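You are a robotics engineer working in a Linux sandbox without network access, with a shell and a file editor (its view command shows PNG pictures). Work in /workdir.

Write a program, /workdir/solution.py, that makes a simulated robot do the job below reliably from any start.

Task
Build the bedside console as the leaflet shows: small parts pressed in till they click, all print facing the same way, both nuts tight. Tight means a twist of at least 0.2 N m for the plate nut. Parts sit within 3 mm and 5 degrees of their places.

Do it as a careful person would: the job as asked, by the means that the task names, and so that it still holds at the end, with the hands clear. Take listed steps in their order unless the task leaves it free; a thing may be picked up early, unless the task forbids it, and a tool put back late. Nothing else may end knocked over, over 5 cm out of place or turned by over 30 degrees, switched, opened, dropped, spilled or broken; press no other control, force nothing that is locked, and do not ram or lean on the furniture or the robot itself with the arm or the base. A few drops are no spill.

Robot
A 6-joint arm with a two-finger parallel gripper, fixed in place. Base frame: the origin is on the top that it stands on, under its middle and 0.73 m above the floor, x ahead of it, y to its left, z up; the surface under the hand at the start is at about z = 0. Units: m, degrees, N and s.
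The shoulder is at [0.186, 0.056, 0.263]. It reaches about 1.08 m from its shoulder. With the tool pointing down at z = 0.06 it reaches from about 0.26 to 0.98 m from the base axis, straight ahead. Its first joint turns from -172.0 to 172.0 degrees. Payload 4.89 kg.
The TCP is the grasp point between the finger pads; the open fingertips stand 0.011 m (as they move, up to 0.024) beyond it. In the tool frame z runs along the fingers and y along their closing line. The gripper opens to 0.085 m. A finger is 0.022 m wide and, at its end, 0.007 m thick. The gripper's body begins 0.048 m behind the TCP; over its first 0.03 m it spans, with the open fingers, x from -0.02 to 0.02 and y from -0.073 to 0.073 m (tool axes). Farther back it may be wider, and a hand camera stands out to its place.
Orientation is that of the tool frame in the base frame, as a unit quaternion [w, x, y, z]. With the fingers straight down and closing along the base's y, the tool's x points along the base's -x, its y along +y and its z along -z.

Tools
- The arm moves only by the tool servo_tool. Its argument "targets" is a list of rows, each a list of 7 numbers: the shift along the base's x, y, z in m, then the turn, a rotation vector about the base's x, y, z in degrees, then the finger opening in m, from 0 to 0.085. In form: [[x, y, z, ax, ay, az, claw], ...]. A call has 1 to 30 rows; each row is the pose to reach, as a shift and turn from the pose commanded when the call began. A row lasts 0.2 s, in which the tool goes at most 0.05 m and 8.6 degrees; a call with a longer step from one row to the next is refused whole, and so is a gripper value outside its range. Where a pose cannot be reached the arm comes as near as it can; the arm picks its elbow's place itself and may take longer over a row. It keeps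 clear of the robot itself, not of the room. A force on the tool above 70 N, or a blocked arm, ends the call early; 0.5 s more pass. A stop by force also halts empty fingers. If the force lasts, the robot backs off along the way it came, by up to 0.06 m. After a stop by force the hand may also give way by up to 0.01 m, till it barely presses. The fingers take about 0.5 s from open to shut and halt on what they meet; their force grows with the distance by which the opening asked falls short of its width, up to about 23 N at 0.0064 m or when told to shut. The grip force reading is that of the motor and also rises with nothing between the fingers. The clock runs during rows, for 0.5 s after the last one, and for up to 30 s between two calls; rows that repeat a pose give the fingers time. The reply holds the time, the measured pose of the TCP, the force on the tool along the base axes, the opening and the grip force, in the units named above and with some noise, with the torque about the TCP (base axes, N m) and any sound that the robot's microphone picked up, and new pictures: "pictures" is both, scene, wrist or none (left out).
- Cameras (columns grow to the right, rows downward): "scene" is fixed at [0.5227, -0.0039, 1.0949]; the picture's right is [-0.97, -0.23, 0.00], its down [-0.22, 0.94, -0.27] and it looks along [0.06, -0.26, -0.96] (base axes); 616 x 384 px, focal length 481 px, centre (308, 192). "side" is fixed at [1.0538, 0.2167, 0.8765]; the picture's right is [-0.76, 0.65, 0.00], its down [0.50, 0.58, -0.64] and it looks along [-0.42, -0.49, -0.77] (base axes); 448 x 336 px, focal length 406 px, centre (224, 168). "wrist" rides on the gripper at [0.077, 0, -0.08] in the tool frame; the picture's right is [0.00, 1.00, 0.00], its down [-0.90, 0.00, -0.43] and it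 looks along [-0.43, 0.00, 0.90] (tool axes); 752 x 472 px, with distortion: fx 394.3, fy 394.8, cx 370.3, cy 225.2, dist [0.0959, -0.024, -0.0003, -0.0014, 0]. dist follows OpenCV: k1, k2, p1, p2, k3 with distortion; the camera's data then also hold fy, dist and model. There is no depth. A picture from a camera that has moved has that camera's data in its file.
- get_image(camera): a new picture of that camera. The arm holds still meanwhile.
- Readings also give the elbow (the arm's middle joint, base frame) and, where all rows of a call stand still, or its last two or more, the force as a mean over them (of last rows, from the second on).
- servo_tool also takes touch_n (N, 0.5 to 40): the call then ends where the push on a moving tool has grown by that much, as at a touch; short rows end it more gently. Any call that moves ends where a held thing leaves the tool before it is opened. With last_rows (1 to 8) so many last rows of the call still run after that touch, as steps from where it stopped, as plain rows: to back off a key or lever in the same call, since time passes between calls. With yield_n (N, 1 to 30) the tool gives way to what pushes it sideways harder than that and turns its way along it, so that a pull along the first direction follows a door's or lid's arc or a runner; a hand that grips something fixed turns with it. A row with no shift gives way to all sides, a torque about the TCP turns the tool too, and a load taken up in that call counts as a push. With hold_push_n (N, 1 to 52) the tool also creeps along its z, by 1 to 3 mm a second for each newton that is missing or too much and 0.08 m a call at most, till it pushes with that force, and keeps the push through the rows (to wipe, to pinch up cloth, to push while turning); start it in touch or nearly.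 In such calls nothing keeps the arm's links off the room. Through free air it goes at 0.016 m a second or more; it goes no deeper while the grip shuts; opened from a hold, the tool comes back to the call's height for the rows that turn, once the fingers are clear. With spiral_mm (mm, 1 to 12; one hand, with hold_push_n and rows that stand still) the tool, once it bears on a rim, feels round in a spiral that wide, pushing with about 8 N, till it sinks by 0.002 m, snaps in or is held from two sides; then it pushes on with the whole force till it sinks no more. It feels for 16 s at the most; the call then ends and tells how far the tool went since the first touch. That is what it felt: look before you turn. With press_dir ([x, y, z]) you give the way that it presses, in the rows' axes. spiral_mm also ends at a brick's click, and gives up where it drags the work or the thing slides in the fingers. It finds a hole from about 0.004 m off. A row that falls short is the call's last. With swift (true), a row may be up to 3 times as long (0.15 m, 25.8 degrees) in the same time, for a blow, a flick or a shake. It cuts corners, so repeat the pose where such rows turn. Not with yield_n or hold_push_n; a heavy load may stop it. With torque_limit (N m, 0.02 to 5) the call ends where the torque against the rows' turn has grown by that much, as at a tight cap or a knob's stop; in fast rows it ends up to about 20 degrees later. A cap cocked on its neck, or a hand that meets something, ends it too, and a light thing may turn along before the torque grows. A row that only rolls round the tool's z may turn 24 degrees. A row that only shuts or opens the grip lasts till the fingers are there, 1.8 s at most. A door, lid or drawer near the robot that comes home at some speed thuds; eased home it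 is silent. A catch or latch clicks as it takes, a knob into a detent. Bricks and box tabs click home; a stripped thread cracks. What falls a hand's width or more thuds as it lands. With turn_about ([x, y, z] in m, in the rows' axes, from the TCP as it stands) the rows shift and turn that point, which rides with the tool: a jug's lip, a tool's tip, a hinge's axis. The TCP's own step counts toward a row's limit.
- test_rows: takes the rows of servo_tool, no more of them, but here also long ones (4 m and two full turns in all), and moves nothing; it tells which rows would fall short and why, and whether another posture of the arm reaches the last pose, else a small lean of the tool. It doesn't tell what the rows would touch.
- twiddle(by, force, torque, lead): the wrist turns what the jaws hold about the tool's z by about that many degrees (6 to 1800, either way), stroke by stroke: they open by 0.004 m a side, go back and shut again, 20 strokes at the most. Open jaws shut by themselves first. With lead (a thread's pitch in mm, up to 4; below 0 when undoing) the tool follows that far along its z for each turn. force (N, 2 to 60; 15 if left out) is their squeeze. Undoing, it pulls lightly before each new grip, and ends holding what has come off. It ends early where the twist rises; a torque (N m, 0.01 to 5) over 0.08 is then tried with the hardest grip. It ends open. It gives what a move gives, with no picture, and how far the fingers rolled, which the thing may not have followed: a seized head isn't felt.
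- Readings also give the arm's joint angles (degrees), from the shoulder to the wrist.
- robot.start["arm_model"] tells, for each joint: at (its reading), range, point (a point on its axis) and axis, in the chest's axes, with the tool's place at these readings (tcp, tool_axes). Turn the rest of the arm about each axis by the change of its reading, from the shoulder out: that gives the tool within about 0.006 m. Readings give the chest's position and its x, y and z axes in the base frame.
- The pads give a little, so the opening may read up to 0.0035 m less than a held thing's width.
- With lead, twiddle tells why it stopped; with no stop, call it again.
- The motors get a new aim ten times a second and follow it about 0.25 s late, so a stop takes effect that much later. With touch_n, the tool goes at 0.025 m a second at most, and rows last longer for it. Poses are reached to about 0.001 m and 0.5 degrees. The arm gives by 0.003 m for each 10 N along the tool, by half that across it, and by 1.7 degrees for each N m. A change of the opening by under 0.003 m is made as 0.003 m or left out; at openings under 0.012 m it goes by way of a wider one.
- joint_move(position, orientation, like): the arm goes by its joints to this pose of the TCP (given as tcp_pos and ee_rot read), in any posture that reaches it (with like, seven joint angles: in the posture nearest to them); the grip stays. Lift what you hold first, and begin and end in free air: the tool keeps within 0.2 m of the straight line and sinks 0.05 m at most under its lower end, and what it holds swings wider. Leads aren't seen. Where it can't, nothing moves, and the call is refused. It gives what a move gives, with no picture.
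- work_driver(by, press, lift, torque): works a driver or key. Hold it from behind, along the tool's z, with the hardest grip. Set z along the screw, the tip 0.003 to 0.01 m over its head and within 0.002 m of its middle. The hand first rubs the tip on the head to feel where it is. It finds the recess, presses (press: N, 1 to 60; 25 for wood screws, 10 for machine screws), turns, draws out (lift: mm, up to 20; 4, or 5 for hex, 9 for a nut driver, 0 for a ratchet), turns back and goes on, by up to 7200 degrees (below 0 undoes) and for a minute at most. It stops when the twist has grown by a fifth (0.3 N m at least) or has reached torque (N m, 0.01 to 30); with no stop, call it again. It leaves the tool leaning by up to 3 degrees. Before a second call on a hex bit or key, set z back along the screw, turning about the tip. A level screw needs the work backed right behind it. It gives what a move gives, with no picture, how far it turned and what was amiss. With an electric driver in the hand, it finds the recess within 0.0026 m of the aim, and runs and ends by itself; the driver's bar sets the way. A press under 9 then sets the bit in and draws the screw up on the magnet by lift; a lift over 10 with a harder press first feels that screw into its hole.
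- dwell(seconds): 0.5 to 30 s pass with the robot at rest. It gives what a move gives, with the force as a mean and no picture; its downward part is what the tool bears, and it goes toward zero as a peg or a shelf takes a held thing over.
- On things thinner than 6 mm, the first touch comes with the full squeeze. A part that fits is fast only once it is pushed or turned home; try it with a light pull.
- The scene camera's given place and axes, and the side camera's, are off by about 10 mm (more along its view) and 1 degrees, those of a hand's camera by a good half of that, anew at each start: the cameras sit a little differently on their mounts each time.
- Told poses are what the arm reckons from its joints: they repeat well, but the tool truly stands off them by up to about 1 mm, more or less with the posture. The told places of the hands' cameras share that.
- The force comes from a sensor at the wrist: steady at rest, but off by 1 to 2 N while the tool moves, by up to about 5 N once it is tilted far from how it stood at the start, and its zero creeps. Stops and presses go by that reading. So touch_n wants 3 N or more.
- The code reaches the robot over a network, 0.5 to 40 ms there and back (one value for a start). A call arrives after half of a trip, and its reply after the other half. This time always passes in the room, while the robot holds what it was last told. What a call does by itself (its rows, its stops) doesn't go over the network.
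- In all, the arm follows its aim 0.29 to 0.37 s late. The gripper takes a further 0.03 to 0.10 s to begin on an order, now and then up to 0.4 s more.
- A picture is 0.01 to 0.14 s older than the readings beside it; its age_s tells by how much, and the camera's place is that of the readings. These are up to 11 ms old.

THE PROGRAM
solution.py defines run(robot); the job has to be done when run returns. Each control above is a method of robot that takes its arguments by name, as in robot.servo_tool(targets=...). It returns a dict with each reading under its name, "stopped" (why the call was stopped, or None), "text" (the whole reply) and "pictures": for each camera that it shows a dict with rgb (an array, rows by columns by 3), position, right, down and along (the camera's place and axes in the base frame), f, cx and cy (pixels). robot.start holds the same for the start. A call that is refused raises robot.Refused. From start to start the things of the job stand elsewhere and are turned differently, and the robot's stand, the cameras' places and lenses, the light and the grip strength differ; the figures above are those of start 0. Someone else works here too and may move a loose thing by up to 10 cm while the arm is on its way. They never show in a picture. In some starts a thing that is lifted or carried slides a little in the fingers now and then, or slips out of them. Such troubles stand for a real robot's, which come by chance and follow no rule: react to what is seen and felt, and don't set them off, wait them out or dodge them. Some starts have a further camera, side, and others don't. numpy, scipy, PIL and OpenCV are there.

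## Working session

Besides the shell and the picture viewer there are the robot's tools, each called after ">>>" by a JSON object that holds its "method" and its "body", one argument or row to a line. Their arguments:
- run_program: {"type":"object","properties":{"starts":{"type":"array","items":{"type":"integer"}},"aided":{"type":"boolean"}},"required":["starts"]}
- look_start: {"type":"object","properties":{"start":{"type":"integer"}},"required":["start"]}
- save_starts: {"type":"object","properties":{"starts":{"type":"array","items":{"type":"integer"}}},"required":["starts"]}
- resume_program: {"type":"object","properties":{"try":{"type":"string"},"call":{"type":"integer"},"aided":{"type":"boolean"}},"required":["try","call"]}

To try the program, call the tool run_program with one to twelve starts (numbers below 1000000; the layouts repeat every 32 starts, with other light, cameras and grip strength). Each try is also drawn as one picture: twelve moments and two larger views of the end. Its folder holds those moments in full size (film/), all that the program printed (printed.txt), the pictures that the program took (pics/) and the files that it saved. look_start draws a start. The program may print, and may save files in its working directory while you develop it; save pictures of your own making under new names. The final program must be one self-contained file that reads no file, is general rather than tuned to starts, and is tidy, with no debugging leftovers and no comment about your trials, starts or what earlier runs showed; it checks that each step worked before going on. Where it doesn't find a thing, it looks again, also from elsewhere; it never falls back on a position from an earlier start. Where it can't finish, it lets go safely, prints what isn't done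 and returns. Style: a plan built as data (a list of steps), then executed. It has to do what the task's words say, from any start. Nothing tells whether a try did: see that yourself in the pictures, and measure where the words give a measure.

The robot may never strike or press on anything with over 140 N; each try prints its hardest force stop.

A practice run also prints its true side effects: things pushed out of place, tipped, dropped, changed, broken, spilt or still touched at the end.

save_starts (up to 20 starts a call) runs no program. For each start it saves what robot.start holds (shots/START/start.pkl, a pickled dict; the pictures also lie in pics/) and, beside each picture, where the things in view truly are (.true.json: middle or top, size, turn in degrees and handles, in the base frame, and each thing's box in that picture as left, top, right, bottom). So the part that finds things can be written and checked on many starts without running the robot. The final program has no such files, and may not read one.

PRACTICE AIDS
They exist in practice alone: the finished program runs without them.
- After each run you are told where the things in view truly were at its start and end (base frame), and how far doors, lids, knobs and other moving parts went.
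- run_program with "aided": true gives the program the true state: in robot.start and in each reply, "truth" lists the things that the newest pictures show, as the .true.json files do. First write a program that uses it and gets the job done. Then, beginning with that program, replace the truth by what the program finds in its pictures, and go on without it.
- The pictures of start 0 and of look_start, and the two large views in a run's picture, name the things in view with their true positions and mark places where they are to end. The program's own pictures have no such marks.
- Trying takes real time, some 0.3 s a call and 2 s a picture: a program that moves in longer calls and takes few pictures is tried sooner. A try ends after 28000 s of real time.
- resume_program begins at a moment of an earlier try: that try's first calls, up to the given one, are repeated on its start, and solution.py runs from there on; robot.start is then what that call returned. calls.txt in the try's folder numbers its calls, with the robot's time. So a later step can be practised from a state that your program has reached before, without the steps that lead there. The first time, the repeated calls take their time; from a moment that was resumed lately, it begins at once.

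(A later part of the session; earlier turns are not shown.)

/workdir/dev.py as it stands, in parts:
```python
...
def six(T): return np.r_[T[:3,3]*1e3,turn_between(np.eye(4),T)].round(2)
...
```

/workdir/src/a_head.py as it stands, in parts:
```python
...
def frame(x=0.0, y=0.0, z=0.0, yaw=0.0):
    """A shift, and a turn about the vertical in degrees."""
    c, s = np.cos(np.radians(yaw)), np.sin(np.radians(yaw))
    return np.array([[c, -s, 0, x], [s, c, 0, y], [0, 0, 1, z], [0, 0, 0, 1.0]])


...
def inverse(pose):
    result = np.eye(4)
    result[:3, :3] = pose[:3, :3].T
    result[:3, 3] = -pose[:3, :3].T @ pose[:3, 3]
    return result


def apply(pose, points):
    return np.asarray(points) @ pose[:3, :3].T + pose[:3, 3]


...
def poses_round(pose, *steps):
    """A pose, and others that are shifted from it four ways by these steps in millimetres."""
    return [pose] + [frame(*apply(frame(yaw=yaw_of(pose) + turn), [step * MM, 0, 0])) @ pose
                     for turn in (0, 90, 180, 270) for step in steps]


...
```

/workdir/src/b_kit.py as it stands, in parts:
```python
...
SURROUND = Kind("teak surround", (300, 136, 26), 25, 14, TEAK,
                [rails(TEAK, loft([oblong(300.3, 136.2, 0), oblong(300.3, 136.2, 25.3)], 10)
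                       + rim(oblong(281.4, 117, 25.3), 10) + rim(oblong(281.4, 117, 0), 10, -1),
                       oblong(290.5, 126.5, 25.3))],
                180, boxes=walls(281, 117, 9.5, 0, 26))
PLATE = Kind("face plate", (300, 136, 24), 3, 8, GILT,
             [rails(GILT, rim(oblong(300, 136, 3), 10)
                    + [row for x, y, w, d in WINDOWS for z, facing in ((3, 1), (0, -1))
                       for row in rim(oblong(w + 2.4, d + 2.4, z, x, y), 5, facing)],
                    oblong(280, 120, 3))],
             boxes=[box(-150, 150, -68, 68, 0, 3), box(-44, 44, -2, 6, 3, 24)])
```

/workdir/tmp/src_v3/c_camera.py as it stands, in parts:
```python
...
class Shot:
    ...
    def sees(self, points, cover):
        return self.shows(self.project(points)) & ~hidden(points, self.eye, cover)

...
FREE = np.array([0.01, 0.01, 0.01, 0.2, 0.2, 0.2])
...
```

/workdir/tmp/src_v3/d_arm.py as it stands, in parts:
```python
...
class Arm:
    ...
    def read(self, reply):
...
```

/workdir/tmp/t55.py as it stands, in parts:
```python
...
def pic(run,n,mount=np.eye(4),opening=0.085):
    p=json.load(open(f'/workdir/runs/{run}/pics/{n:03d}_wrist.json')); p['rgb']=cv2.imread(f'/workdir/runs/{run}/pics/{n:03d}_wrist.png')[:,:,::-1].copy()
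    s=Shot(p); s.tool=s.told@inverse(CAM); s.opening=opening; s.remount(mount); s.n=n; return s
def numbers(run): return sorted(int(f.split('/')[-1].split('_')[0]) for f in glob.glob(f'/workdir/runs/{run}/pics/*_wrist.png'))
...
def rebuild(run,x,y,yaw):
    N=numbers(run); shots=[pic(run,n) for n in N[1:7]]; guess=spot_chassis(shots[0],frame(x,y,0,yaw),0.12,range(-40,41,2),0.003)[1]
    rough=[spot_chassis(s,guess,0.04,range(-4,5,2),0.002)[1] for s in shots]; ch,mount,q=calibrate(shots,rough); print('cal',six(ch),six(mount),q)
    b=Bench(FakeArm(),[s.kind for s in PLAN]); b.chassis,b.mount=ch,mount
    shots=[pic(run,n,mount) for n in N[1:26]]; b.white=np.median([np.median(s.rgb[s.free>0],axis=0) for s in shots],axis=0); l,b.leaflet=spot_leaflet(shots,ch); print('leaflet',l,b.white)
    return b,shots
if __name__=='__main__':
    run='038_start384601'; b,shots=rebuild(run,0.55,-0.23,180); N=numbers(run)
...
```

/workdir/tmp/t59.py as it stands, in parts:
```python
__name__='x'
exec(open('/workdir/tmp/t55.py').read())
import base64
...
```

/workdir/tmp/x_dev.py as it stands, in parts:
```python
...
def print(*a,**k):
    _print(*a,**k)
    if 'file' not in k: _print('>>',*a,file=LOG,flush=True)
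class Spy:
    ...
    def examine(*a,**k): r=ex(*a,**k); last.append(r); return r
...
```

```bash
cd /workdir; ls runs/044_start694872 runs/044_start694872/film; cmp solution.py runs/044_start694872/solution.py && echo same; cat runs/044_start677839/printed.txt
```

```text
runs/044_start694872:
calls.txt
film
film.png
pics
printed.txt
solution.py

runs/044_start694872/film:
00_0s.png
01_36s.png
02_59s.png
03_122s.png
04_183s.png
05_234s.png
06_334s.png
07_416s.png
08_587s.png
09_814s.png
10_905s.png
11_1067s.png
same
blue switch: stopped in row 9: the held thing left the tool; the commanded pose is now the measured one
green switch: things are not where they were
teak surround: it does not go down on its seat
dimmer cap: stopped in row 10: the held thing left the tool; the commanded pose is now the measured one
The console is built.
```

View /workdir/runs/044_start677839/film.png

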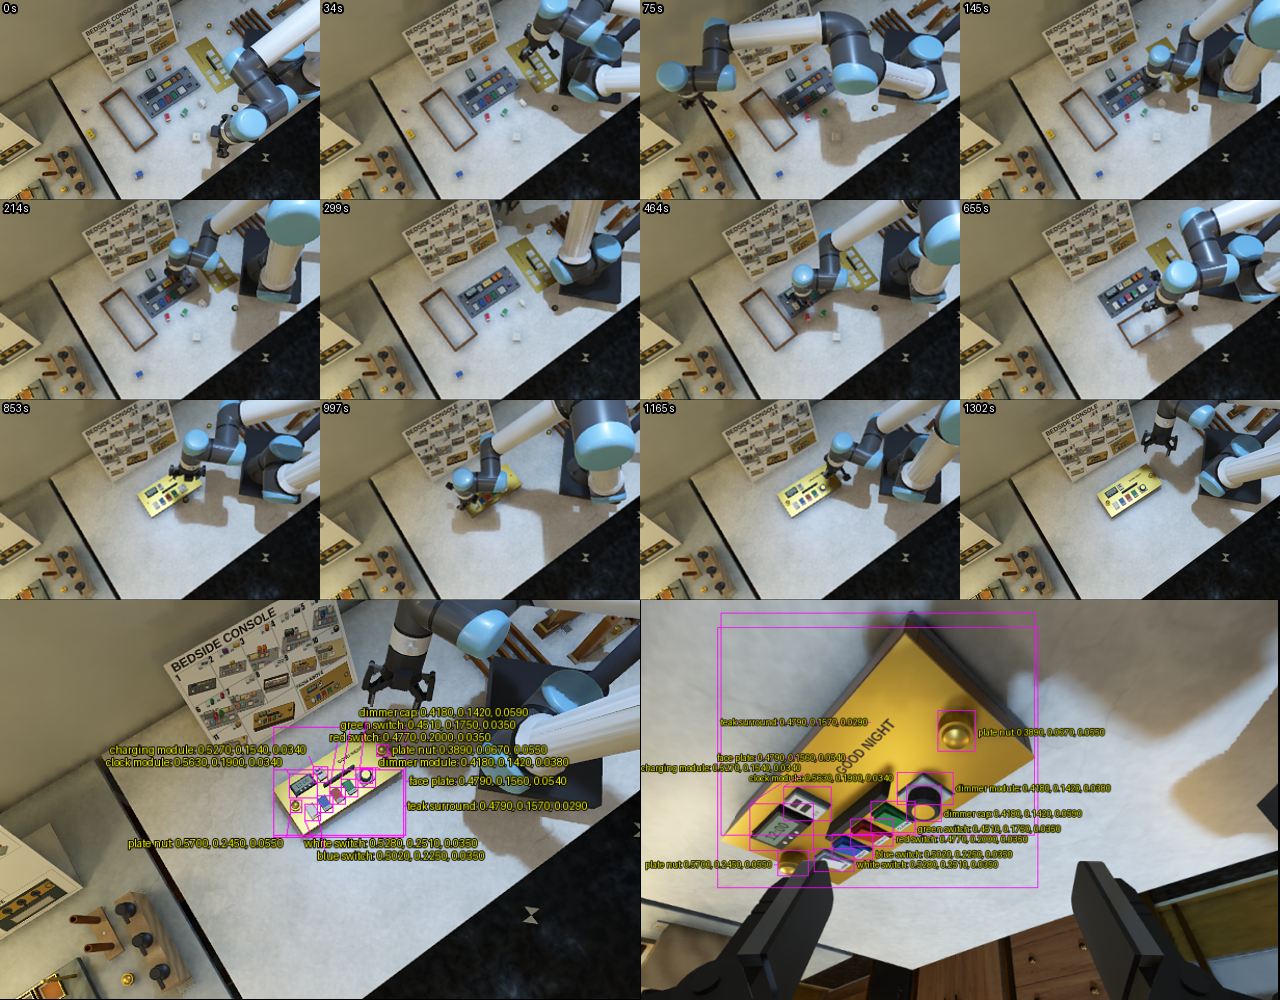

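```bash
cd /workdir; cat > tmp/t61.py <<'E'
import numpy as np,glob,cv2
# surround plate battery relay relay fuse clock charger dimmer white blue red green cap nut nut : x y z yaw (mm)
R={
694872:"586 119 29 -135;585 118 54 -135;601 86 25 -134;550 34 28 -135;570 55 28 45;491 72 27 -134;669 153 34 -136;633 117 34 -135;524 104 38 -135;634 214 35 -135;608 188 35 -135;583 163 35 -134;557 137 35 -135;524 104 59 0;495 29 55 0;675 208 55 0",
951248:"650 -279 29 0;649 -279 54 180;638 -314 25 180;594 -314 28 0;565 -314 28 180;550 -246 27 180;733 -314 34 180;682 -314 34 180;596 -246 38 -90;751 -246 35 180;715 -246 35 180;679 -246 35 180;643 -246 35 -179;596 -246 59 0;523 -279 55 0;777 -279 55 0",
892437:"599 -331 29 0;600 -331 54 180;587 -365 25 180;514 -365 28 0;543 -365 28 0;500 -297 27 180;682 -366 34 180;631 -365 34 180;546 -297 38 0;701 -298 35 -179;665 -298 35 180;629 -297 35 180;593 -297 35 180;546 -297 59 0;472 -330 55 0;726 -331 55 0",
91881:"550 -229 29 0;550 -229 54 180;538 -264 25 180;465 -264 28 -179;494 -264 28 180;450 -196 27 180;633 -264 34 180;582 -264 34 180;496 -196 38 180;651 -196 35 180;615 -196 35 180;579 -196 35 179;543 -196 35 180;496 -196 59 0;423 -229 55 0;677 -229 55 0",
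677839:"479 157 29 -135;479 156 54 -135;495 123 25 -135;464 92 28 -135;443 72 28 -135;385 109 28 45;563 190 34 -135;527 154 34 -135;418 142 38 45;528 251 35 -134;502 225 35 -135;477 200 35 -135;451 175 35 -136;418 142 59 0;570 245 55 0;389 67 55 0",
556477:"549 -330 29 180;549 -329 54 180;537 -364 25 -179;493 -364 28 1;464 -364 28 -179;449 -296 27 180;632 -364 34 179;581 -364 34 180;495 -296 38 180;651 -296 36 180;614 -296 35 180;578 -296 35 179;542 -296 35 180;495 -296 59 0;422 -329 55 0;676 -329 55 0",
610262:"550 -280 29 180;551 -280 54 180;538 -315 25 180;465 -315 28 0;494 -315 28 180;451 -247 27 180;633 -315 34 180;582 -315 34 180;497 -247 38 -89;652 -247 35 180;616 -247 35 180;580 -247 35 180;544 -247 35 -179;497 -247 59 0;424 -280 55 0;678 -280 55 0",
340156:"549 -229 29 180;549 -229 54 180;537 -264 25 180;493 -264 28 180;464 -264 28 0;449 -196 27 180;632 -265 34 180;581 -265 34 180;495 -196 38 90;650 -197 35 180;614 -197 35 180;578 -197 35 180;542 -196 35 180;495 -196 59 0;676 -230 55 0;422 -229 55 0",
218599:"551 -281 29 0;551 -281 54 180;538 -315 25 180;494 -315 28 0;465 -315 28 180;451 -247 27 0;633 -316 34 180;582 -316 34 -179;497 -247 38 180;652 -248 35 180;616 -248 35 180;580 -248 35 180;544 -247 35 180;497 -247 59 0;678 -281 55 0;424 -280 55 0",
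898778:"482 155 29 -135;482 155 54 -135;497 122 25 -135;445 70 28 45;466 91 28 -135;387 108 27 45;565 188 34 -135;528 153 34 -136;420 140 38 -134;530 250 36 -134;504 224 35 -135;478 199 35 -135;453 173 35 -135;420 140 59 0;391 66 55 0;571 244 55 0"}
S=np.array([(0,0,29),(0,0,54),(12,35,25),(56,35,28),(85,35,28),(100,-33,27.5),(-83,35,34),(-32,35,34),(54,-33,38),(-101,-33,35),(-65,-33,35),(-29,-33,35),(7,-33,35),(54,-33,59),(-127,0,55),(127,0,55)],float)
sym=np.array([180,360,360,180,180,180,360,360,90,360,360,360,360,1,1,1])
for k,s in R.items():
    P=np.array([[float(x) for x in r.split()] for r in s.split(';')]); a=np.radians(P[1,3]); c,n=np.cos(a),np.sin(a)
    L=(P[:,:2]-P[0,:2])@np.array([[c,-n],[n,c]])
    for i in (3,14):
        if L[i,0]>L[i+1,0]: L[[i,i+1]]=L[[i+1,i]]
    d=L-S[:,:2]; d-=d[2:13].mean(0); e=np.linalg.norm(np.c_[d,P[:,2]-S[:,2]],axis=1); t=(P[:,3]-P[1,3]+sym/2)%sym-sym/2
    print(k,'worst mm',e.max().round(1),'worst deg',abs(t).max())
ims=[]
for k in R:
    f=sorted(glob.glob(f'/workdir/runs/044_start{k}/pics/*_wrist.png'))[-2]; i=cv2.resize(cv2.imread(f),(470,295)); cv2.putText(i,str(k),(5,285),0,0.7,(0,0,255),2); ims.append(i)
ims+=[0*ims[0]]*2
cv2.imwrite('/workdir/tmp/m1.png',np.vstack([np.hstack(ims[k:k+3]) for k in range(0,12,3)]))
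E
python3 tmp/t61.py
```

```text
694872 worst mm 1.1 worst deg 1.0
951248 worst mm 1.0 worst deg 1.0
892437 worst mm 0.9 worst deg 1.0
91881 worst mm 0.5 worst deg 1.0
677839 worst mm 1.5 worst deg 1.0
556477 worst mm 1.4 worst deg 1.0
610262 worst mm 0.7 worst deg 1.0
340156 worst mm 0.7 worst deg 0.0
218599 worst mm 0.8 worst deg 1.0
898778 worst mm 1.3 worst deg 1.0
```

View /workdir/tmp/m1.png

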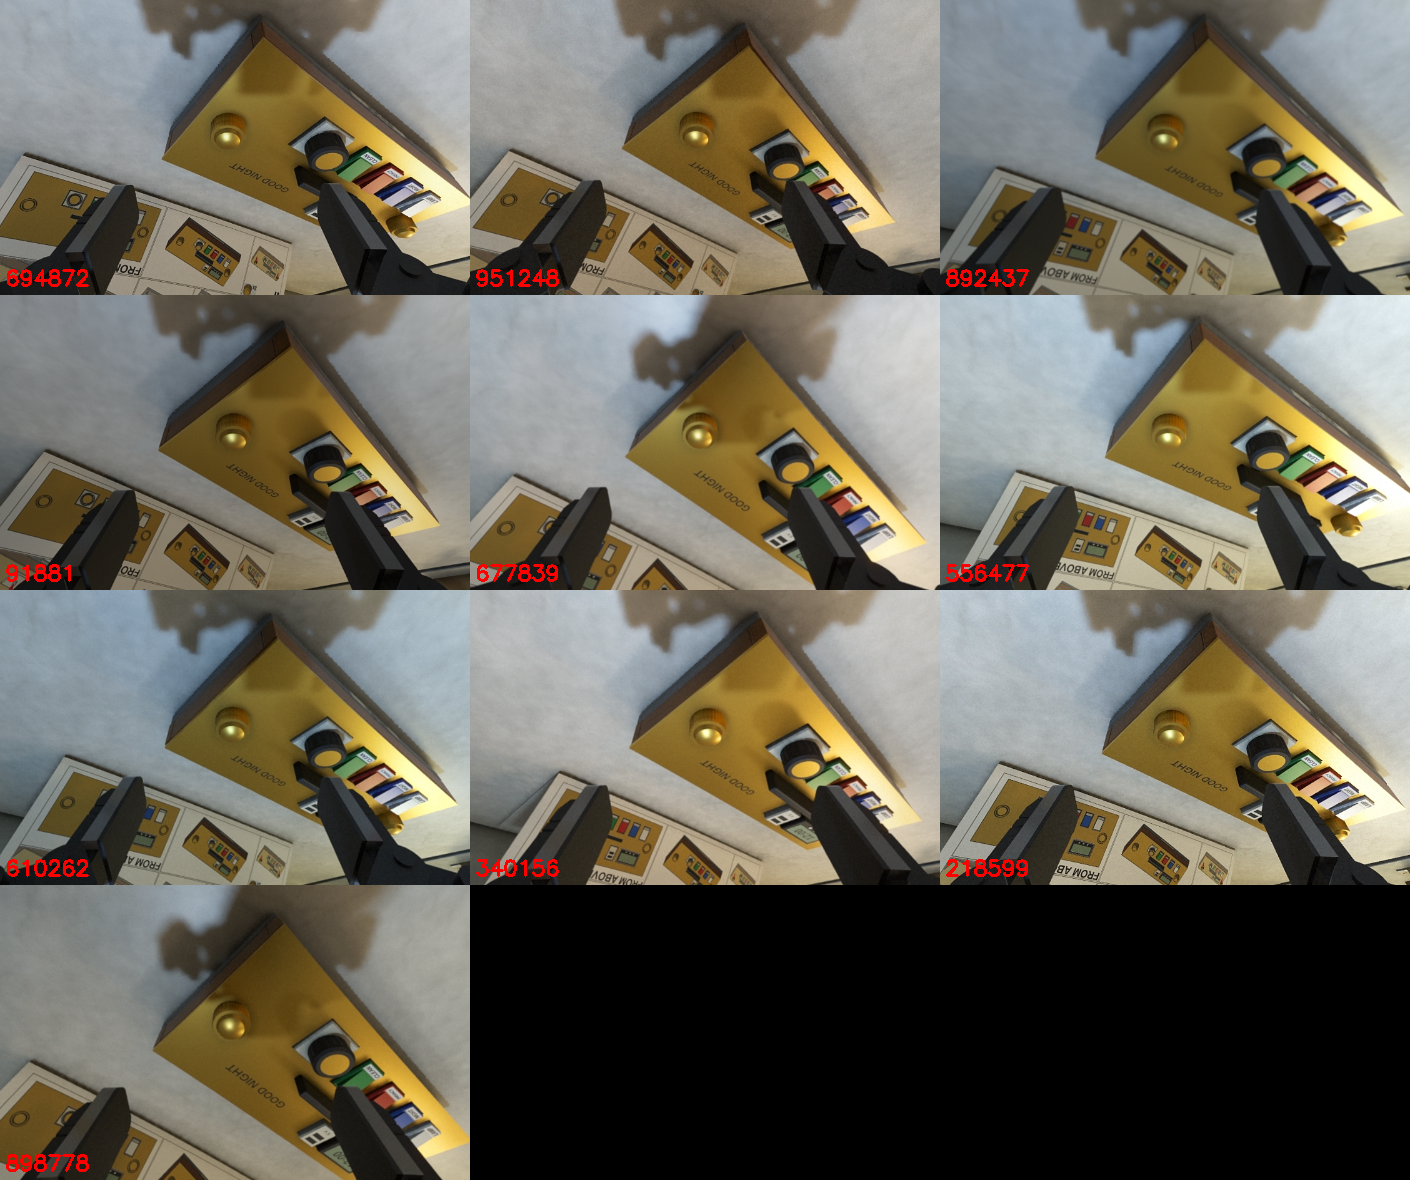

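>>> {"method": "run_program", "body": {
  "starts": [473864,507117,323827,403287,574947,440230,746049,778751,824075,296926,336923,728428]
}}

```text
start 473864: the program ran to its end; ended at 1002 s after 527 calls; force stops 0; side effects: none; picture: runs/045_start473864/film.png
truly, at the start (base frame, m): teak surround middle [0.284, 0.236, 0.013], turned 44.0 degrees; face plate middle [0.634, -0.161, 0.012], turned 45.0 degrees; block battery middle [0.267, 0.467, 0.009], turned 27.0 degrees; relay middle [0.408, -0.122, 0.012], turned -43.0 degrees; relay middle [0.803, -0.225, 0.012], turned 167.0 degrees; fuse middle [0.232, -0.027, 0.012], turned 3.0 degrees; clock module middle [0.542, 0.129, 0.018], turned 164.0 degrees; charging module middle [0.628, 0.005, 0.018], turned 57.0 degrees; dimmer module middle [0.44, -0.192, 0.022], turned -124.0 degrees; white switch middle [0.44, -0.267, 0.019], turned 48.0 degrees; blue switch middle [0.341, -0.049, 0.019], turned 41.0 degrees; red switch middle [0.433, -0.335, 0.019], turned -105.0 degrees; green switch middle [0.234, 0.381, 0.019], turned -5.0 degrees; dimmer cap middle [0.265, -0.184, 0.009], turned -93.0 degrees; plate nut middle [0.346, -0.284, 0.01], turned 81.0 degrees; plate nut middle [0.828, -0.092, 0.01], turned -132.0 degrees
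truly, at the end (base frame, m): teak surround middle [0.445, 0.021, 0.029], turned -45.0 degrees; face plate middle [0.444, 0.022, 0.054], turned -45.0 degrees; relay middle [0.529, -0.014, 0.028], turned -45.0 degrees; relay middle [0.509, 0.007, 0.028], turned 136.0 degrees; fuse middle [0.492, -0.073, 0.027], turned -45.0 degrees; clock module middle [0.41, 0.105, 0.034], turned -45.0 degrees; charging module middle [0.446, 0.069, 0.034], turned -44.0 degrees; dimmer module middle [0.459, -0.04, 0.038], turned -134.0 degrees; white switch middle [0.35, 0.069, 0.035], turned -44.0 degrees; blue switch middle [0.375, 0.044, 0.035], turned -45.0 degrees; red switch middle [0.401, 0.018, 0.035], turned -44.0 degrees; green switch middle [0.426, -0.007, 0.035], turned -44.0 degrees; dimmer cap middle [0.459, -0.04, 0.059], turned -50.0 degrees; plate nut middle [0.354, 0.111, 0.055], turned -159.0 degrees; plate nut middle [0.534, -0.068, 0.055], turned 5.0 degrees; console chassis middle [0.444, 0.021, 0.028], turned -45.0 degrees
The console is built.

start 507117: the program ran to its end; ended at 1107 s after 564 calls; force stops 0; side effects: none; picture: runs/045_start507117/film.png
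truly, at the start (base frame, m): teak surround middle [0.903, -0.331, 0.013], turned -87.0 degrees; face plate middle [0.331, -0.286, 0.012], turned -92.0 degrees; block battery middle [1.02, -0.255, 0.009], turned -177.0 degrees; relay middle [0.539, -0.152, 0.012], turned -98.0 degrees; relay middle [0.461, -0.445, 0.012], turned 75.0 degrees; fuse middle [0.813, -0.002, 0.012], turned -123.0 degrees; clock module middle [0.746, -0.403, 0.018], turned -41.0 degrees; charging module middle [0.58, -0.442, 0.018], turned 103.0 degrees; dimmer module middle [0.627, -0.112, 0.022], turned 65.0 degrees; white switch middle [0.49, -0.046, 0.019], turned -164.0 degrees; blue switch middle [0.787, -0.163, 0.019], turned 86.0 degrees; red switch middle [0.722, -0.142, 0.019], turned 166.0 degrees; green switch middle [0.357, -0.077, 0.019], turned -91.0 degrees; dimmer cap middle [0.523, 0.043, 0.009], turned -152.0 degrees; plate nut middle [0.141, -0.41, 0.01], turned 63.0 degrees; plate nut middle [0.148, -0.332, 0.01], turned -92.0 degrees
truly, at the end (base frame, m): teak surround middle [0.599, -0.278, 0.029], turned 0.0 degrees; face plate middle [0.598, -0.277, 0.054], turned 180.0 degrees; block battery middle [0.587, -0.313, 0.025], turned 180.0 degrees; relay middle [0.514, -0.312, 0.028], turned -180.0 degrees; relay middle [0.543, -0.313, 0.028], turned 180.0 degrees; fuse middle [0.499, -0.244, 0.027], turned -180.0 degrees; clock module middle [0.682, -0.313, 0.034], turned -180.0 degrees; charging module middle [0.631, -0.313, 0.034], turned 180.0 degrees; dimmer module middle [0.545, -0.245, 0.038], turned -1.0 degrees; white switch middle [0.7, -0.245, 0.035], turned -180.0 degrees; blue switch middle [0.664, -0.245, 0.035], turned 180.0 degrees; red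 switch middle [0.628, -0.245, 0.035], turned -180.0 degrees; green switch middle [0.592, -0.245, 0.035], turned 180.0 degrees; dimmer cap middle [0.545, -0.245, 0.059], turned 164.0 degrees; plate nut middle [0.726, -0.279, 0.055], turned -124.0 degrees; plate nut middle [0.472, -0.277, 0.055], turned 103.0 degrees
teak surround: things are not where they were
The console is built.

start 323827: the program ran to its end; ended at 1425 s after 719 calls; force stops 0; side effects: none; picture: runs/045_start323827/film.png
truly, at the start (base frame, m): teak surround middle [0.855, -0.24, 0.013], turned -94.0 degrees; face plate middle [0.354, -0.165, 0.012], turned -88.0 degrees; block battery middle [1.01, -0.434, 0.009], turned 49.0 degrees; relay middle [0.524, -0.368, 0.012], turned -174.0 degrees; relay middle [0.219, -0.371, 0.012], turned -25.0 degrees; fuse middle [0.899, -0.056, 0.012], turned 124.0 degrees; clock module middle [0.725, -0.347, 0.018], turned -139.0 degrees; charging module middle [0.462, -0.347, 0.018], turned -170.0 degrees; dimmer module middle [0.485, -0.092, 0.022], turned 110.0 degrees; white switch middle [0.671, -0.1, 0.019], turned 75.0 degrees; blue switch middle [0.533, -0.022, 0.019], turned 165.0 degrees; red switch middle [0.605, -0.089, 0.019], turned -126.0 degrees; green switch middle [0.641, -0.026, 0.019], turned -102.0 degrees; dimmer cap middle [0.804, -0.023, 0.009], turned -15.0 degrees; plate nut middle [0.24, -0.219, 0.01], turned 19.0 degrees; plate nut middle [0.29, -0.369, 0.01], turned 104.0 degrees
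truly, at the end (base frame, m): teak surround middle [0.599, -0.23, 0.029], turned 180.0 degrees; face plate middle [0.599, -0.23, 0.054], turned 180.0 degrees; block battery middle [0.587, -0.265, 0.025], turned 180.0 degrees; relay middle [0.514, -0.264, 0.028], turned 180.0 degrees; relay middle [0.543, -0.265, 0.028], turned 0.0 degrees; clock module middle [0.682, -0.265, 0.034], turned 179.0 degrees; charging module middle [0.631, -0.265, 0.034], turned 180.0 degrees; dimmer module middle [0.545, -0.197, 0.038], turned 90.0 degrees; white switch middle [0.7, -0.197, 0.035], turned -179.0 degrees; blue switch middle [0.664, -0.197, 0.035], turned -179.0 degrees; red switch middle [0.628, -0.197, 0.035], turned -180.0 degrees; green switch middle [0.592, -0.197, 0.035], turned -179.0 degrees; dimmer cap middle [0.545, -0.197, 0.059], turned -58.0 degrees; plate nut middle [0.472, -0.229, 0.055], turned -33.0 degrees; plate nut middle [0.726, -0.23, 0.055], turned -32.0 degrees; console chassis middle [0.599, -0.23, 0.028], turned 180.0 degrees
relay: it slipped out of the fingers
face plate: it does not go down on its seat
The console is built.

start 403287: the program ran to its end; ended at 1126 s after 624 calls; force stops 0; side effects: none; picture: runs/045_start403287/film.png
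truly, at the start (base frame, m): teak surround middle [0.882, -0.358, 0.013], turned -83.0 degrees; face plate middle [0.324, -0.329, 0.012], turned -90.0 degrees; block battery middle [0.763, -0.155, 0.009], turned 133.0 degrees; relay middle [0.575, -0.477, 0.012], turned 57.0 degrees; relay middle [0.346, -0.55, 0.012], turned -42.0 degrees; fuse middle [1.018, -0.313, 0.012], turned -155.0 degrees; clock module middle [0.683, -0.461, 0.018], turned 60.0 degrees; charging module middle [0.527, -0.449, 0.018], turned -22.0 degrees; dimmer module middle [0.458, -0.215, 0.022], turned -45.0 degrees; white switch middle [0.663, -0.013, 0.019], turned 84.0 degrees; blue switch middle [0.552, -0.179, 0.019], turned -56.0 degrees; red switch middle [0.459, -0.092, 0.019], turned 50.0 degrees; green switch middle [0.58, -0.118, 0.019], turned -91.0 degrees; dimmer cap middle [0.623, -0.212, 0.009], turned -37.0 degrees; plate nut middle [0.181, -0.242, 0.01], turned 19.0 degrees; plate nut middle [0.207, -0.354, 0.01], turned 81.0 degrees
truly, at the end (base frame, m): teak surround middle [0.6, -0.329, 0.029], turned 0.0 degrees; face plate middle [0.599, -0.328, 0.054], turned 180.0 degrees; block battery middle [0.588, -0.364, 0.025], turned -180.0 degrees; relay middle [0.515, -0.364, 0.028], turned 0.0 degrees; relay middle [0.544, -0.364, 0.028], turned 0.0 degrees; fuse middle [0.5, -0.296, 0.027], turned -180.0 degrees; clock module middle [0.683, -0.364, 0.034], turned -180.0 degrees; charging module middle [0.632, -0.364, 0.034], turned -180.0 degrees; dimmer module middle [0.546, -0.296, 0.038], turned -90.0 degrees; white switch middle [0.701, -0.296, 0.035], turned 179.0 degrees; blue switch middle [0.665, -0.296, 0.035], turned -180.0 degrees; red switch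 middle [0.629, -0.296, 0.035], turned -180.0 degrees; green switch middle [0.593, -0.296, 0.035], turned 180.0 degrees; dimmer cap middle [0.546, -0.296, 0.059], turned -37.0 degrees; plate nut middle [0.727, -0.329, 0.055], turned -129.0 degrees; plate nut middle [0.473, -0.329, 0.055], turned -40.0 degrees
relay: the fingers did not close on it as they should
green switch: stopped in row 7: the held thing left the tool; the commanded pose is now the measured one
The console is built.

start 574947: the program ran to its end; ended at 1197 s after 644 calls; force stops 0; side effects: none; picture: runs/045_start574947/film.png
truly, at the start (base frame, m): teak surround middle [0.891, -0.349, 0.013], turned -82.0 degrees; face plate middle [0.3, -0.286, 0.012], turned -91.0 degrees; block battery middle [0.68, -0.045, 0.009], turned 35.0 degrees; relay middle [0.551, -0.214, 0.012], turned 102.0 degrees; relay middle [0.443, -0.455, 0.012], turned 163.0 degrees; fuse middle [0.763, -0.175, 0.012], turned -108.0 degrees; clock module middle [0.7, -0.492, 0.018], turned -166.0 degrees; charging module middle [0.546, -0.44, 0.018], turned 167.0 degrees; dimmer module middle [0.471, -0.08, 0.022], turned -47.0 degrees; white switch middle [0.578, -0.075, 0.019], turned 130.0 degrees; blue switch middle [1.032, -0.375, 0.019], turned -38.0 degrees; red switch middle [0.682, -0.162, 0.019], turned 96.0 degrees; green switch middle [0.697, -0.216, 0.019], turned 110.0 degrees; dimmer cap middle [0.469, -0.157, 0.009], turned 44.0 degrees; plate nut middle [0.203, -0.479, 0.01], turned -152.0 degrees; plate nut middle [0.183, -0.546, 0.01], turned 143.0 degrees
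truly, at the end (base frame, m): teak surround middle [0.601, -0.331, 0.029], turned 0.0 degrees; face plate middle [0.601, -0.33, 0.054], turned 180.0 degrees; block battery middle [0.589, -0.365, 0.025], turned 180.0 degrees; relay middle [0.545, -0.365, 0.028], turned 180.0 degrees; relay middle [0.516, -0.365, 0.028], turned -180.0 degrees; fuse middle [0.501, -0.297, 0.027], turned -180.0 degrees; clock module middle [0.684, -0.366, 0.034], turned 179.0 degrees; charging module middle [0.633, -0.365, 0.034], turned 180.0 degrees; dimmer module middle [0.547, -0.297, 0.038], turned -90.0 degrees; white switch middle [0.702, -0.298, 0.035], turned 179.0 degrees; blue switch middle [0.666, -0.298, 0.035], turned 180.0 degrees; red switch middle [0.63, -0.297, 0.035], turned -179.0 degrees; green switch middle [0.594, -0.297, 0.035], turned -180.0 degrees; dimmer cap middle [0.547, -0.297, 0.059], turned 43.0 degrees; plate nut middle [0.728, -0.331, 0.055], turned 59.0 degrees; plate nut middle [0.474, -0.33, 0.055], turned 45.0 degrees
face plate: the face plate does not lie on its seat
face plate: the face plate does not lie on its seat
The console is built.

start 440230: the program ran to its end; ended at 1083 s after 600 calls; force stops 0; side effects: none; picture: runs/045_start440230/film.png
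truly, at the start (base frame, m): teak surround middle [0.696, -0.308, 0.013], turned -85.0 degrees; face plate middle [0.201, -0.215, 0.012], turned -91.0 degrees; block battery middle [0.843, -0.337, 0.009], turned -108.0 degrees; relay middle [0.48, -0.432, 0.012], turned -37.0 degrees; relay middle [0.27, -0.401, 0.012], turned 168.0 degrees; fuse middle [0.841, -0.104, 0.012], turned 119.0 degrees; clock module middle [0.558, -0.433, 0.018], turned 30.0 degrees; charging module middle [0.339, -0.393, 0.018], turned 100.0 degrees; dimmer module middle [0.485, -0.163, 0.022], turned -93.0 degrees; white switch middle [0.482, -0.021, 0.019], turned 14.0 degrees; blue switch middle [0.679, -0.028, 0.019], turned -90.0 degrees; red switch middle [0.537, -0.072, 0.019], turned 111.0 degrees; green switch middle [0.836, -0.186, 0.019], turned 129.0 degrees; dimmer cap middle [0.383, 0.004, 0.009], turned -54.0 degrees; plate nut middle [0.14, -0.402, 0.01], turned -162.0 degrees; plate nut middle [0.087, -0.535, 0.01], turned 73.0 degrees
truly, at the end (base frame, m): teak surround middle [0.45, -0.28, 0.029], turned 180.0 degrees; face plate middle [0.45, -0.28, 0.054], turned 180.0 degrees; block battery middle [0.437, -0.315, 0.025], turned 180.0 degrees; relay middle [0.393, -0.315, 0.028], turned 0.0 degrees; relay middle [0.364, -0.314, 0.028], turned -179.0 degrees; fuse middle [0.35, -0.246, 0.027], turned 0.0 degrees; clock module middle [0.532, -0.316, 0.034], turned 180.0 degrees; charging module middle [0.481, -0.315, 0.034], turned 180.0 degrees; dimmer module middle [0.396, -0.247, 0.038], turned 180.0 degrees; white switch middle [0.551, -0.248, 0.035], turned 179.0 degrees; blue switch middle [0.515, -0.248, 0.035], turned -180.0 degrees; red switch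 middle [0.479, -0.247, 0.035], turned 179.0 degrees; green switch middle [0.443, -0.247, 0.035], turned 180.0 degrees; dimmer cap middle [0.396, -0.247, 0.059], turned -101.0 degrees; plate nut middle [0.322, -0.279, 0.055], turned 49.0 degrees; plate nut middle [0.576, -0.281, 0.055], turned -74.0 degrees
block battery: the fingers did not close on it as they should
The console is built.

start 746049: the program ran to its end; ended at 1077 s after 550 calls; force stops 0; side effects: none; picture: runs/045_start746049/film.png
truly, at the start (base frame, m): teak surround middle [0.862, -0.354, 0.013], turned -89.0 degrees; face plate middle [0.357, -0.361, 0.012], turned -87.0 degrees; block battery middle [0.99, -0.305, 0.009], turned -75.0 degrees; relay middle [0.562, -0.477, 0.012], turned -148.0 degrees; relay middle [0.478, -0.437, 0.012], turned -83.0 degrees; fuse middle [0.99, -0.378, 0.012], turned 69.0 degrees; clock module middle [0.728, -0.471, 0.018], turned 114.0 degrees; charging module middle [0.622, -0.448, 0.018], turned 74.0 degrees; dimmer module middle [0.478, -0.196, 0.022], turned -61.0 degrees; white switch middle [0.753, -0.036, 0.019], turned 32.0 degrees; blue switch middle [0.743, -0.198, 0.019], turned 5.0 degrees; red switch middle [0.601, -0.19, 0.019], turned -65.0 degrees; green switch middle [0.701, -0.146, 0.019], turned 75.0 degrees; dimmer cap middle [0.435, -0.04, 0.009], turned 95.0 degrees; plate nut middle [0.127, -0.3, 0.01], turned -114.0 degrees; plate nut middle [0.226, -0.525, 0.01], turned -69.0 degrees
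truly, at the end (base frame, m): teak surround middle [0.601, -0.329, 0.029], turned 0.0 degrees; face plate middle [0.601, -0.329, 0.054], turned 180.0 degrees; block battery middle [0.589, -0.364, 0.025], turned -180.0 degrees; relay middle [0.545, -0.364, 0.028], turned -180.0 degrees; relay middle [0.516, -0.364, 0.028], turned 0.0 degrees; fuse middle [0.501, -0.296, 0.027], turned 0.0 degrees; clock module middle [0.684, -0.364, 0.034], turned 179.0 degrees; charging module middle [0.633, -0.364, 0.034], turned -180.0 degrees; dimmer module middle [0.547, -0.296, 0.038], turned -90.0 degrees; white switch middle [0.702, -0.296, 0.035], turned -180.0 degrees; blue switch middle [0.666, -0.296, 0.035], turned -179.0 degrees; red switch middle [0.63, -0.296, 0.035], turned -180.0 degrees; green switch middle [0.594, -0.296, 0.035], turned 180.0 degrees; dimmer cap middle [0.547, -0.296, 0.059], turned 99.0 degrees; plate nut middle [0.474, -0.329, 0.055], turned -177.0 degrees; plate nut middle [0.728, -0.329, 0.055], turned 109.0 degrees
The console is built.

start 778751: the program ran to its end; ended at 1108 s after 566 calls; force stops 0; side effects: none; picture: runs/045_start778751/film.png
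truly, at the start (base frame, m): teak surround middle [0.775, -0.294, 0.013], turned -91.0 degrees; face plate middle [0.228, -0.19, 0.012], turned -95.0 degrees; block battery middle [0.741, -0.008, 0.009], turned -136.0 degrees; relay middle [0.306, -0.431, 0.012], turned -49.0 degrees; relay middle [0.359, -0.383, 0.012], turned 5.0 degrees; fuse middle [0.885, -0.268, 0.012], turned 28.0 degrees; clock module middle [0.63, -0.427, 0.018], turned 120.0 degrees; charging module middle [0.487, -0.432, 0.018], turned -160.0 degrees; dimmer module middle [0.522, -0.163, 0.022], turned 141.0 degrees; white switch middle [0.483, -0.005, 0.019], turned 16.0 degrees; blue switch middle [0.616, -0.135, 0.019], turned 111.0 degrees; red switch middle [0.418, -0.388, 0.019], turned -121.0 degrees; green switch middle [0.42, -0.156, 0.019], turned 87.0 degrees; dimmer cap middle [0.388, -0.087, 0.009], turned -33.0 degrees; plate nut middle [0.058, -0.396, 0.01], turned -107.0 degrees; plate nut middle [0.108, -0.43, 0.01], turned -7.0 degrees
truly, at the end (base frame, m): teak surround middle [0.5, -0.281, 0.029], turned 180.0 degrees; face plate middle [0.5, -0.281, 0.054], turned 180.0 degrees; block battery middle [0.487, -0.315, 0.025], turned 180.0 degrees; relay middle [0.443, -0.315, 0.028], turned 0.0 degrees; relay middle [0.414, -0.315, 0.028], turned 0.0 degrees; fuse middle [0.4, -0.247, 0.027], turned 0.0 degrees; clock module middle [0.582, -0.315, 0.034], turned -180.0 degrees; charging module middle [0.531, -0.315, 0.034], turned 180.0 degrees; dimmer module middle [0.446, -0.247, 0.038], turned -180.0 degrees; white switch middle [0.601, -0.248, 0.035], turned 180.0 degrees; blue switch middle [0.565, -0.247, 0.035], turned 180.0 degrees; red switch middle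 [0.529, -0.247, 0.035], turned -179.0 degrees; green switch middle [0.493, -0.247, 0.035], turned 180.0 degrees; dimmer cap middle [0.446, -0.247, 0.059], turned -36.0 degrees; plate nut middle [0.373, -0.28, 0.055], turned -19.0 degrees; plate nut middle [0.627, -0.281, 0.055], turned -160.0 degrees
dimmer module: the fingers did not close on it as they should
The console is built.

start 824075: the program ran to its end; ended at 1168 s after 633 calls; force stops 0; side effects: none; picture: runs/045_start824075/film.png
truly, at the start (base frame, m): teak surround middle [0.977, -0.342, 0.013], turned -96.0 degrees; face plate middle [0.438, -0.335, 0.012], turned -90.0 degrees; block battery middle [0.868, -0.007, 0.009], turned -40.0 degrees; relay middle [0.826, -0.495, 0.012], turned -143.0 degrees; relay middle [0.551, -0.449, 0.012], turned -85.0 degrees; fuse middle [1.002, -0.138, 0.012], turned 84.0 degrees; clock module middle [0.752, -0.465, 0.018], turned 135.0 degrees; charging module middle [0.597, -0.492, 0.018], turned -102.0 degrees; dimmer module middle [0.72, -0.129, 0.022], turned -36.0 degrees; white switch middle [0.614, -0.198, 0.019], turned 29.0 degrees; blue switch middle [0.736, -0.019, 0.019], turned -18.0 degrees; red switch middle [0.6, -0.028, 0.019], turned -6.0 degrees; green switch middle [0.549, -0.138, 0.019], turned 149.0 degrees; dimmer cap middle [0.821, -0.205, 0.009], turned 49.0 degrees; plate nut middle [0.252, -0.466, 0.01], turned 90.0 degrees; plate nut middle [0.311, -0.308, 0.01], turned 144.0 degrees
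truly, at the end (base frame, m): teak surround middle [0.701, -0.329, 0.029], turned 0.0 degrees; face plate middle [0.701, -0.33, 0.054], turned 180.0 degrees; block battery middle [0.689, -0.364, 0.025], turned 179.0 degrees; relay middle [0.616, -0.364, 0.028], turned 179.0 degrees; relay middle [0.645, -0.364, 0.028], turned -1.0 degrees; fuse middle [0.601, -0.296, 0.027], turned 0.0 degrees; clock module middle [0.784, -0.365, 0.034], turned 179.0 degrees; charging module middle [0.732, -0.365, 0.034], turned 180.0 degrees; dimmer module middle [0.647, -0.296, 0.038], turned -90.0 degrees; white switch middle [0.802, -0.297, 0.035], turned 180.0 degrees; blue switch middle [0.766, -0.297, 0.035], turned 180.0 degrees; red switch middle [0.73, -0.297, 0.035], turned 180.0 degrees; green switch middle [0.694, -0.296, 0.035], turned -180.0 degrees; dimmer cap middle [0.647, -0.296, 0.059], turned 49.0 degrees; plate nut middle [0.828, -0.33, 0.055], turned 114.0 degrees; plate nut middle [0.574, -0.329, 0.055], turned 27.0 degrees
relay: the fingers did not close on it as they should
face plate: the face plate does not lie on its seat
The console is built.

start 296926: the program ran to its end; ended at 1218 s after 632 calls; force stops 0; side effects: none; picture: runs/045_start296926/film.png
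truly, at the start (base frame, m): teak surround middle [0.894, -0.144, 0.013], turned -87.0 degrees; face plate middle [0.338, -0.235, 0.012], turned -90.0 degrees; block battery middle [1.008, -0.277, 0.009], turned -63.0 degrees; relay middle [0.263, -0.471, 0.012], turned -23.0 degrees; relay middle [0.344, -0.47, 0.012], turned 127.0 degrees; fuse middle [0.995, -0.453, 0.012], turned -62.0 degrees; clock module middle [0.908, -0.35, 0.018], turned 173.0 degrees; charging module middle [0.46, -0.395, 0.018], turned 144.0 degrees; dimmer module middle [0.471, -0.08, 0.022], turned -49.0 degrees; white switch middle [0.559, -0.115, 0.019], turned 63.0 degrees; blue switch middle [0.557, -0.365, 0.019], turned -76.0 degrees; red switch middle [0.481, -0.335, 0.019], turned -131.0 degrees; green switch middle [0.773, -0.353, 0.019], turned 172.0 degrees; dimmer cap middle [0.638, -0.124, 0.009], turned 101.0 degrees; plate nut middle [0.524, -0.02, 0.01], turned -38.0 degrees; plate nut middle [0.22, -0.321, 0.01], turned -125.0 degrees
truly, at the end (base frame, m): teak surround middle [0.6, -0.231, 0.029], turned -180.0 degrees; face plate middle [0.599, -0.23, 0.054], turned 180.0 degrees; block battery middle [0.587, -0.266, 0.025], turned -180.0 degrees; relay middle [0.514, -0.266, 0.028], turned 0.0 degrees; relay middle [0.543, -0.266, 0.028], turned -180.0 degrees; fuse middle [0.499, -0.198, 0.027], turned 0.0 degrees; clock module middle [0.682, -0.266, 0.034], turned 180.0 degrees; charging module middle [0.631, -0.266, 0.034], turned -180.0 degrees; dimmer module middle [0.545, -0.198, 0.038], turned -90.0 degrees; white switch middle [0.7, -0.198, 0.035], turned -179.0 degrees; blue switch middle [0.664, -0.198, 0.035], turned -180.0 degrees; red switch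 middle [0.628, -0.198, 0.035], turned -179.0 degrees; green switch middle [0.592, -0.198, 0.035], turned -180.0 degrees; dimmer cap middle [0.545, -0.198, 0.059], turned 97.0 degrees; plate nut middle [0.472, -0.231, 0.055], turned -138.0 degrees; plate nut middle [0.726, -0.231, 0.055], turned 94.0 degrees
white switch: stopped in row 9: the held thing left the tool; the commanded pose is now the measured one
The console is built.

start 336923: the program ran to its end; ended at 1066 s after 531 calls; force stops 0; side effects: none; picture: runs/045_start336923/film.png
truly, at the start (base frame, m): teak surround middle [0.763, 0.324, 0.013], turned -44.0 degrees; face plate middle [0.363, -0.035, 0.012], turned -44.0 degrees; block battery middle [0.78, 0.495, 0.009], turned -15.0 degrees; relay middle [0.497, -0.173, 0.012], turned 0.0 degrees; relay middle [0.543, -0.052, 0.012], turned 135.0 degrees; fuse middle [0.841, 0.42, 0.012], turned 133.0 degrees; clock module middle [0.771, 0.15, 0.018], turned -136.0 degrees; charging module middle [0.629, 0.047, 0.018], turned -15.0 degrees; dimmer module middle [0.452, 0.389, 0.022], turned 170.0 degrees; white switch middle [0.481, 0.318, 0.019], turned -31.0 degrees; blue switch middle [0.528, 0.357, 0.019], turned 109.0 degrees; red switch middle [0.405, 0.238, 0.019], turned 111.0 degrees; green switch middle [0.488, 0.468, 0.019], turned 132.0 degrees; dimmer cap middle [0.387, 0.172, 0.009], turned -80.0 degrees; plate nut middle [0.392, -0.248, 0.01], turned 117.0 degrees; plate nut middle [0.311, -0.234, 0.01], turned 57.0 degrees
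truly, at the end (base frame, m): teak surround middle [0.552, 0.155, 0.029], turned -135.0 degrees; face plate middle [0.552, 0.155, 0.054], turned -135.0 degrees; block battery middle [0.567, 0.122, 0.025], turned -134.0 degrees; relay middle [0.536, 0.091, 0.028], turned 45.0 degrees; relay middle [0.516, 0.07, 0.028], turned -135.0 degrees; fuse middle [0.457, 0.108, 0.027], turned 45.0 degrees; clock module middle [0.635, 0.189, 0.034], turned -134.0 degrees; charging module middle [0.599, 0.153, 0.034], turned -135.0 degrees; dimmer module middle [0.49, 0.14, 0.038], turned 136.0 degrees; white switch middle [0.599, 0.25, 0.035], turned -135.0 degrees; blue switch middle [0.574, 0.224, 0.035], turned -135.0 degrees; red switch middle [0.548, 0.199, 0.035], turned -135.0 degrees; green switch middle [0.523, 0.174, 0.035], turned -136.0 degrees; dimmer cap middle [0.49, 0.14, 0.059], turned -84.0 degrees; plate nut middle [0.641, 0.245, 0.055], turned 36.0 degrees; plate nut middle [0.461, 0.065, 0.055], turned -131.0 degrees
relay: the fingers did not close on it as they should
The console is built.

start 728428: the program ran to its end; ended at 1135 s after 586 calls; force stops 0; side effects: none; picture: runs/045_start728428/film.png
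truly, at the start (base frame, m): teak surround middle [0.762, -0.335, 0.013], turned -90.0 degrees; face plate middle [0.21, -0.307, 0.012], turned -94.0 degrees; block battery middle [0.618, -0.141, 0.009], turned 119.0 degrees; relay middle [0.413, -0.491, 0.012], turned -7.0 degrees; relay middle [0.349, -0.446, 0.012], turned -31.0 degrees; fuse middle [0.682, -0.134, 0.012], turned -20.0 degrees; clock module middle [0.642, -0.455, 0.018], turned -23.0 degrees; charging module middle [0.214, -0.503, 0.018], turned -90.0 degrees; dimmer module middle [0.359, -0.078, 0.022], turned 70.0 degrees; white switch middle [0.541, -0.466, 0.019], turned 94.0 degrees; blue switch middle [0.883, -0.216, 0.019], turned -64.0 degrees; red switch middle [0.592, -0.072, 0.019], turned -139.0 degrees; green switch middle [0.473, -0.202, 0.019], turned -177.0 degrees; dimmer cap middle [0.47, -0.122, 0.009], turned 57.0 degrees; plate nut middle [0.09, -0.465, 0.01], turned 113.0 degrees; plate nut middle [0.355, -0.498, 0.01], turned -142.0 degrees
truly, at the end (base frame, m): teak surround middle [0.5, -0.329, 0.029], turned 180.0 degrees; face plate middle [0.5, -0.33, 0.054], turned 180.0 degrees; block battery middle [0.488, -0.364, 0.025], turned -179.0 degrees; relay middle [0.444, -0.364, 0.028], turned 0.0 degrees; relay middle [0.415, -0.364, 0.028], turned 0.0 degrees; fuse middle [0.4, -0.296, 0.027], turned 0.0 degrees; clock module middle [0.583, -0.364, 0.034], turned -179.0 degrees; charging module middle [0.532, -0.364, 0.034], turned -180.0 degrees; dimmer module middle [0.446, -0.296, 0.038], turned 0.0 degrees; white switch middle [0.601, -0.296, 0.035], turned -180.0 degrees; blue switch middle [0.565, -0.296, 0.035], turned 180.0 degrees; red switch middle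 [0.529, -0.296, 0.035], turned -180.0 degrees; green switch middle [0.493, -0.296, 0.035], turned -180.0 degrees; dimmer cap middle [0.446, -0.296, 0.059], turned 51.0 degrees; plate nut middle [0.627, -0.329, 0.055], turned 65.0 degrees; plate nut middle [0.373, -0.328, 0.055], turned 56.0 degrees
clock module: the fingers did not close on it as they should
face plate: stopped in row 5: the held thing left the tool; the commanded pose is now the measured one
The console is built.
```

```bash
cd /workdir; cat > tmp/t62.py <<'E'
exec(open('/workdir/tmp/t55.py').read().split("if __name__")[0])
def views(run,x,y,yaw):
    b,_=rebuild(run,x,y,yaw); return b,[pic(run,n,b.mount) for n in numbers(run)]
ims=[]
for run,x,y,yaw in (('045_start473864',0.444,0.021,-45),('045_start323827',0.599,-0.23,180)):
    b,S=views(run,x,y,yaw); seat=b.chassis@frame(z=0.016)
    good=[s for s in S[30:] if examine(SURROUND,seat,[s],b.white,[]).merit>0.6 and examine(PLATE,b.chassis@frame(z=0.042),[s],b.white,[]).merit<0.35 and s.sees(apply(b.chassis,[[0.1,-0.033,0.04],[0.012,0.035,0.033]]),[]).all()]
    print(run,[s.n for s in good]); i=good[0].rgb[:,:,::-1].copy(); cv2.putText(i,run,(5,460),0,0.7,(0,0,255),2); ims.append(i)
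cv2.imwrite('/workdir/tmp/m1.png',np.hstack(ims))
for run,x,y,yaw in (('045_start574947',0.601,-0.331,180),('045_start824075',0.701,-0.329,180),('044_start892437',0.599,-0.331,180)):
    b,S=views(run,x,y,yaw); goal=b.chassis@frame(z=0.042)
    for s,t in zip(S[40:],S[41:]):
        d=[np.linalg.norm(q.tool[:3,3]-goal[:3,3]) for q in (s,t)]
        if all(abs(v-0.17)<0.006 for v in d):
            f=max((examine(PLATE,g,[s,t],b.white,[],FREE) for g in poses_round(goal,2)),key=lambda f:f.merit)
            print(run,s.n,round(f.merit,2),six(inverse(goal)@f.pose),(np.abs(apply(f.pose,PLATE.hull)-apply(goal,PLATE.hull)).max(0)*1e3).round(1))
E
python3 tmp/t62.py 2>&1 | grep -v -E '^(cal|leaflet)'
```

```text
045_start473864 [347, 351]
045_start323827 []
Traceback (most recent call last):
  File "/workdir/tmp/t62.py", line 8, in <module>
    print(run,[s.n for s in good]); i=good[0].rgb[:,:,::-1].copy(); cv2.putText(i,run,(5,460),0,0.7,(0,0,255),2); ims.append(i)
                                      ~~~~^^^
IndexError: list index out of range
```

View /workdir/tmp/m1.png

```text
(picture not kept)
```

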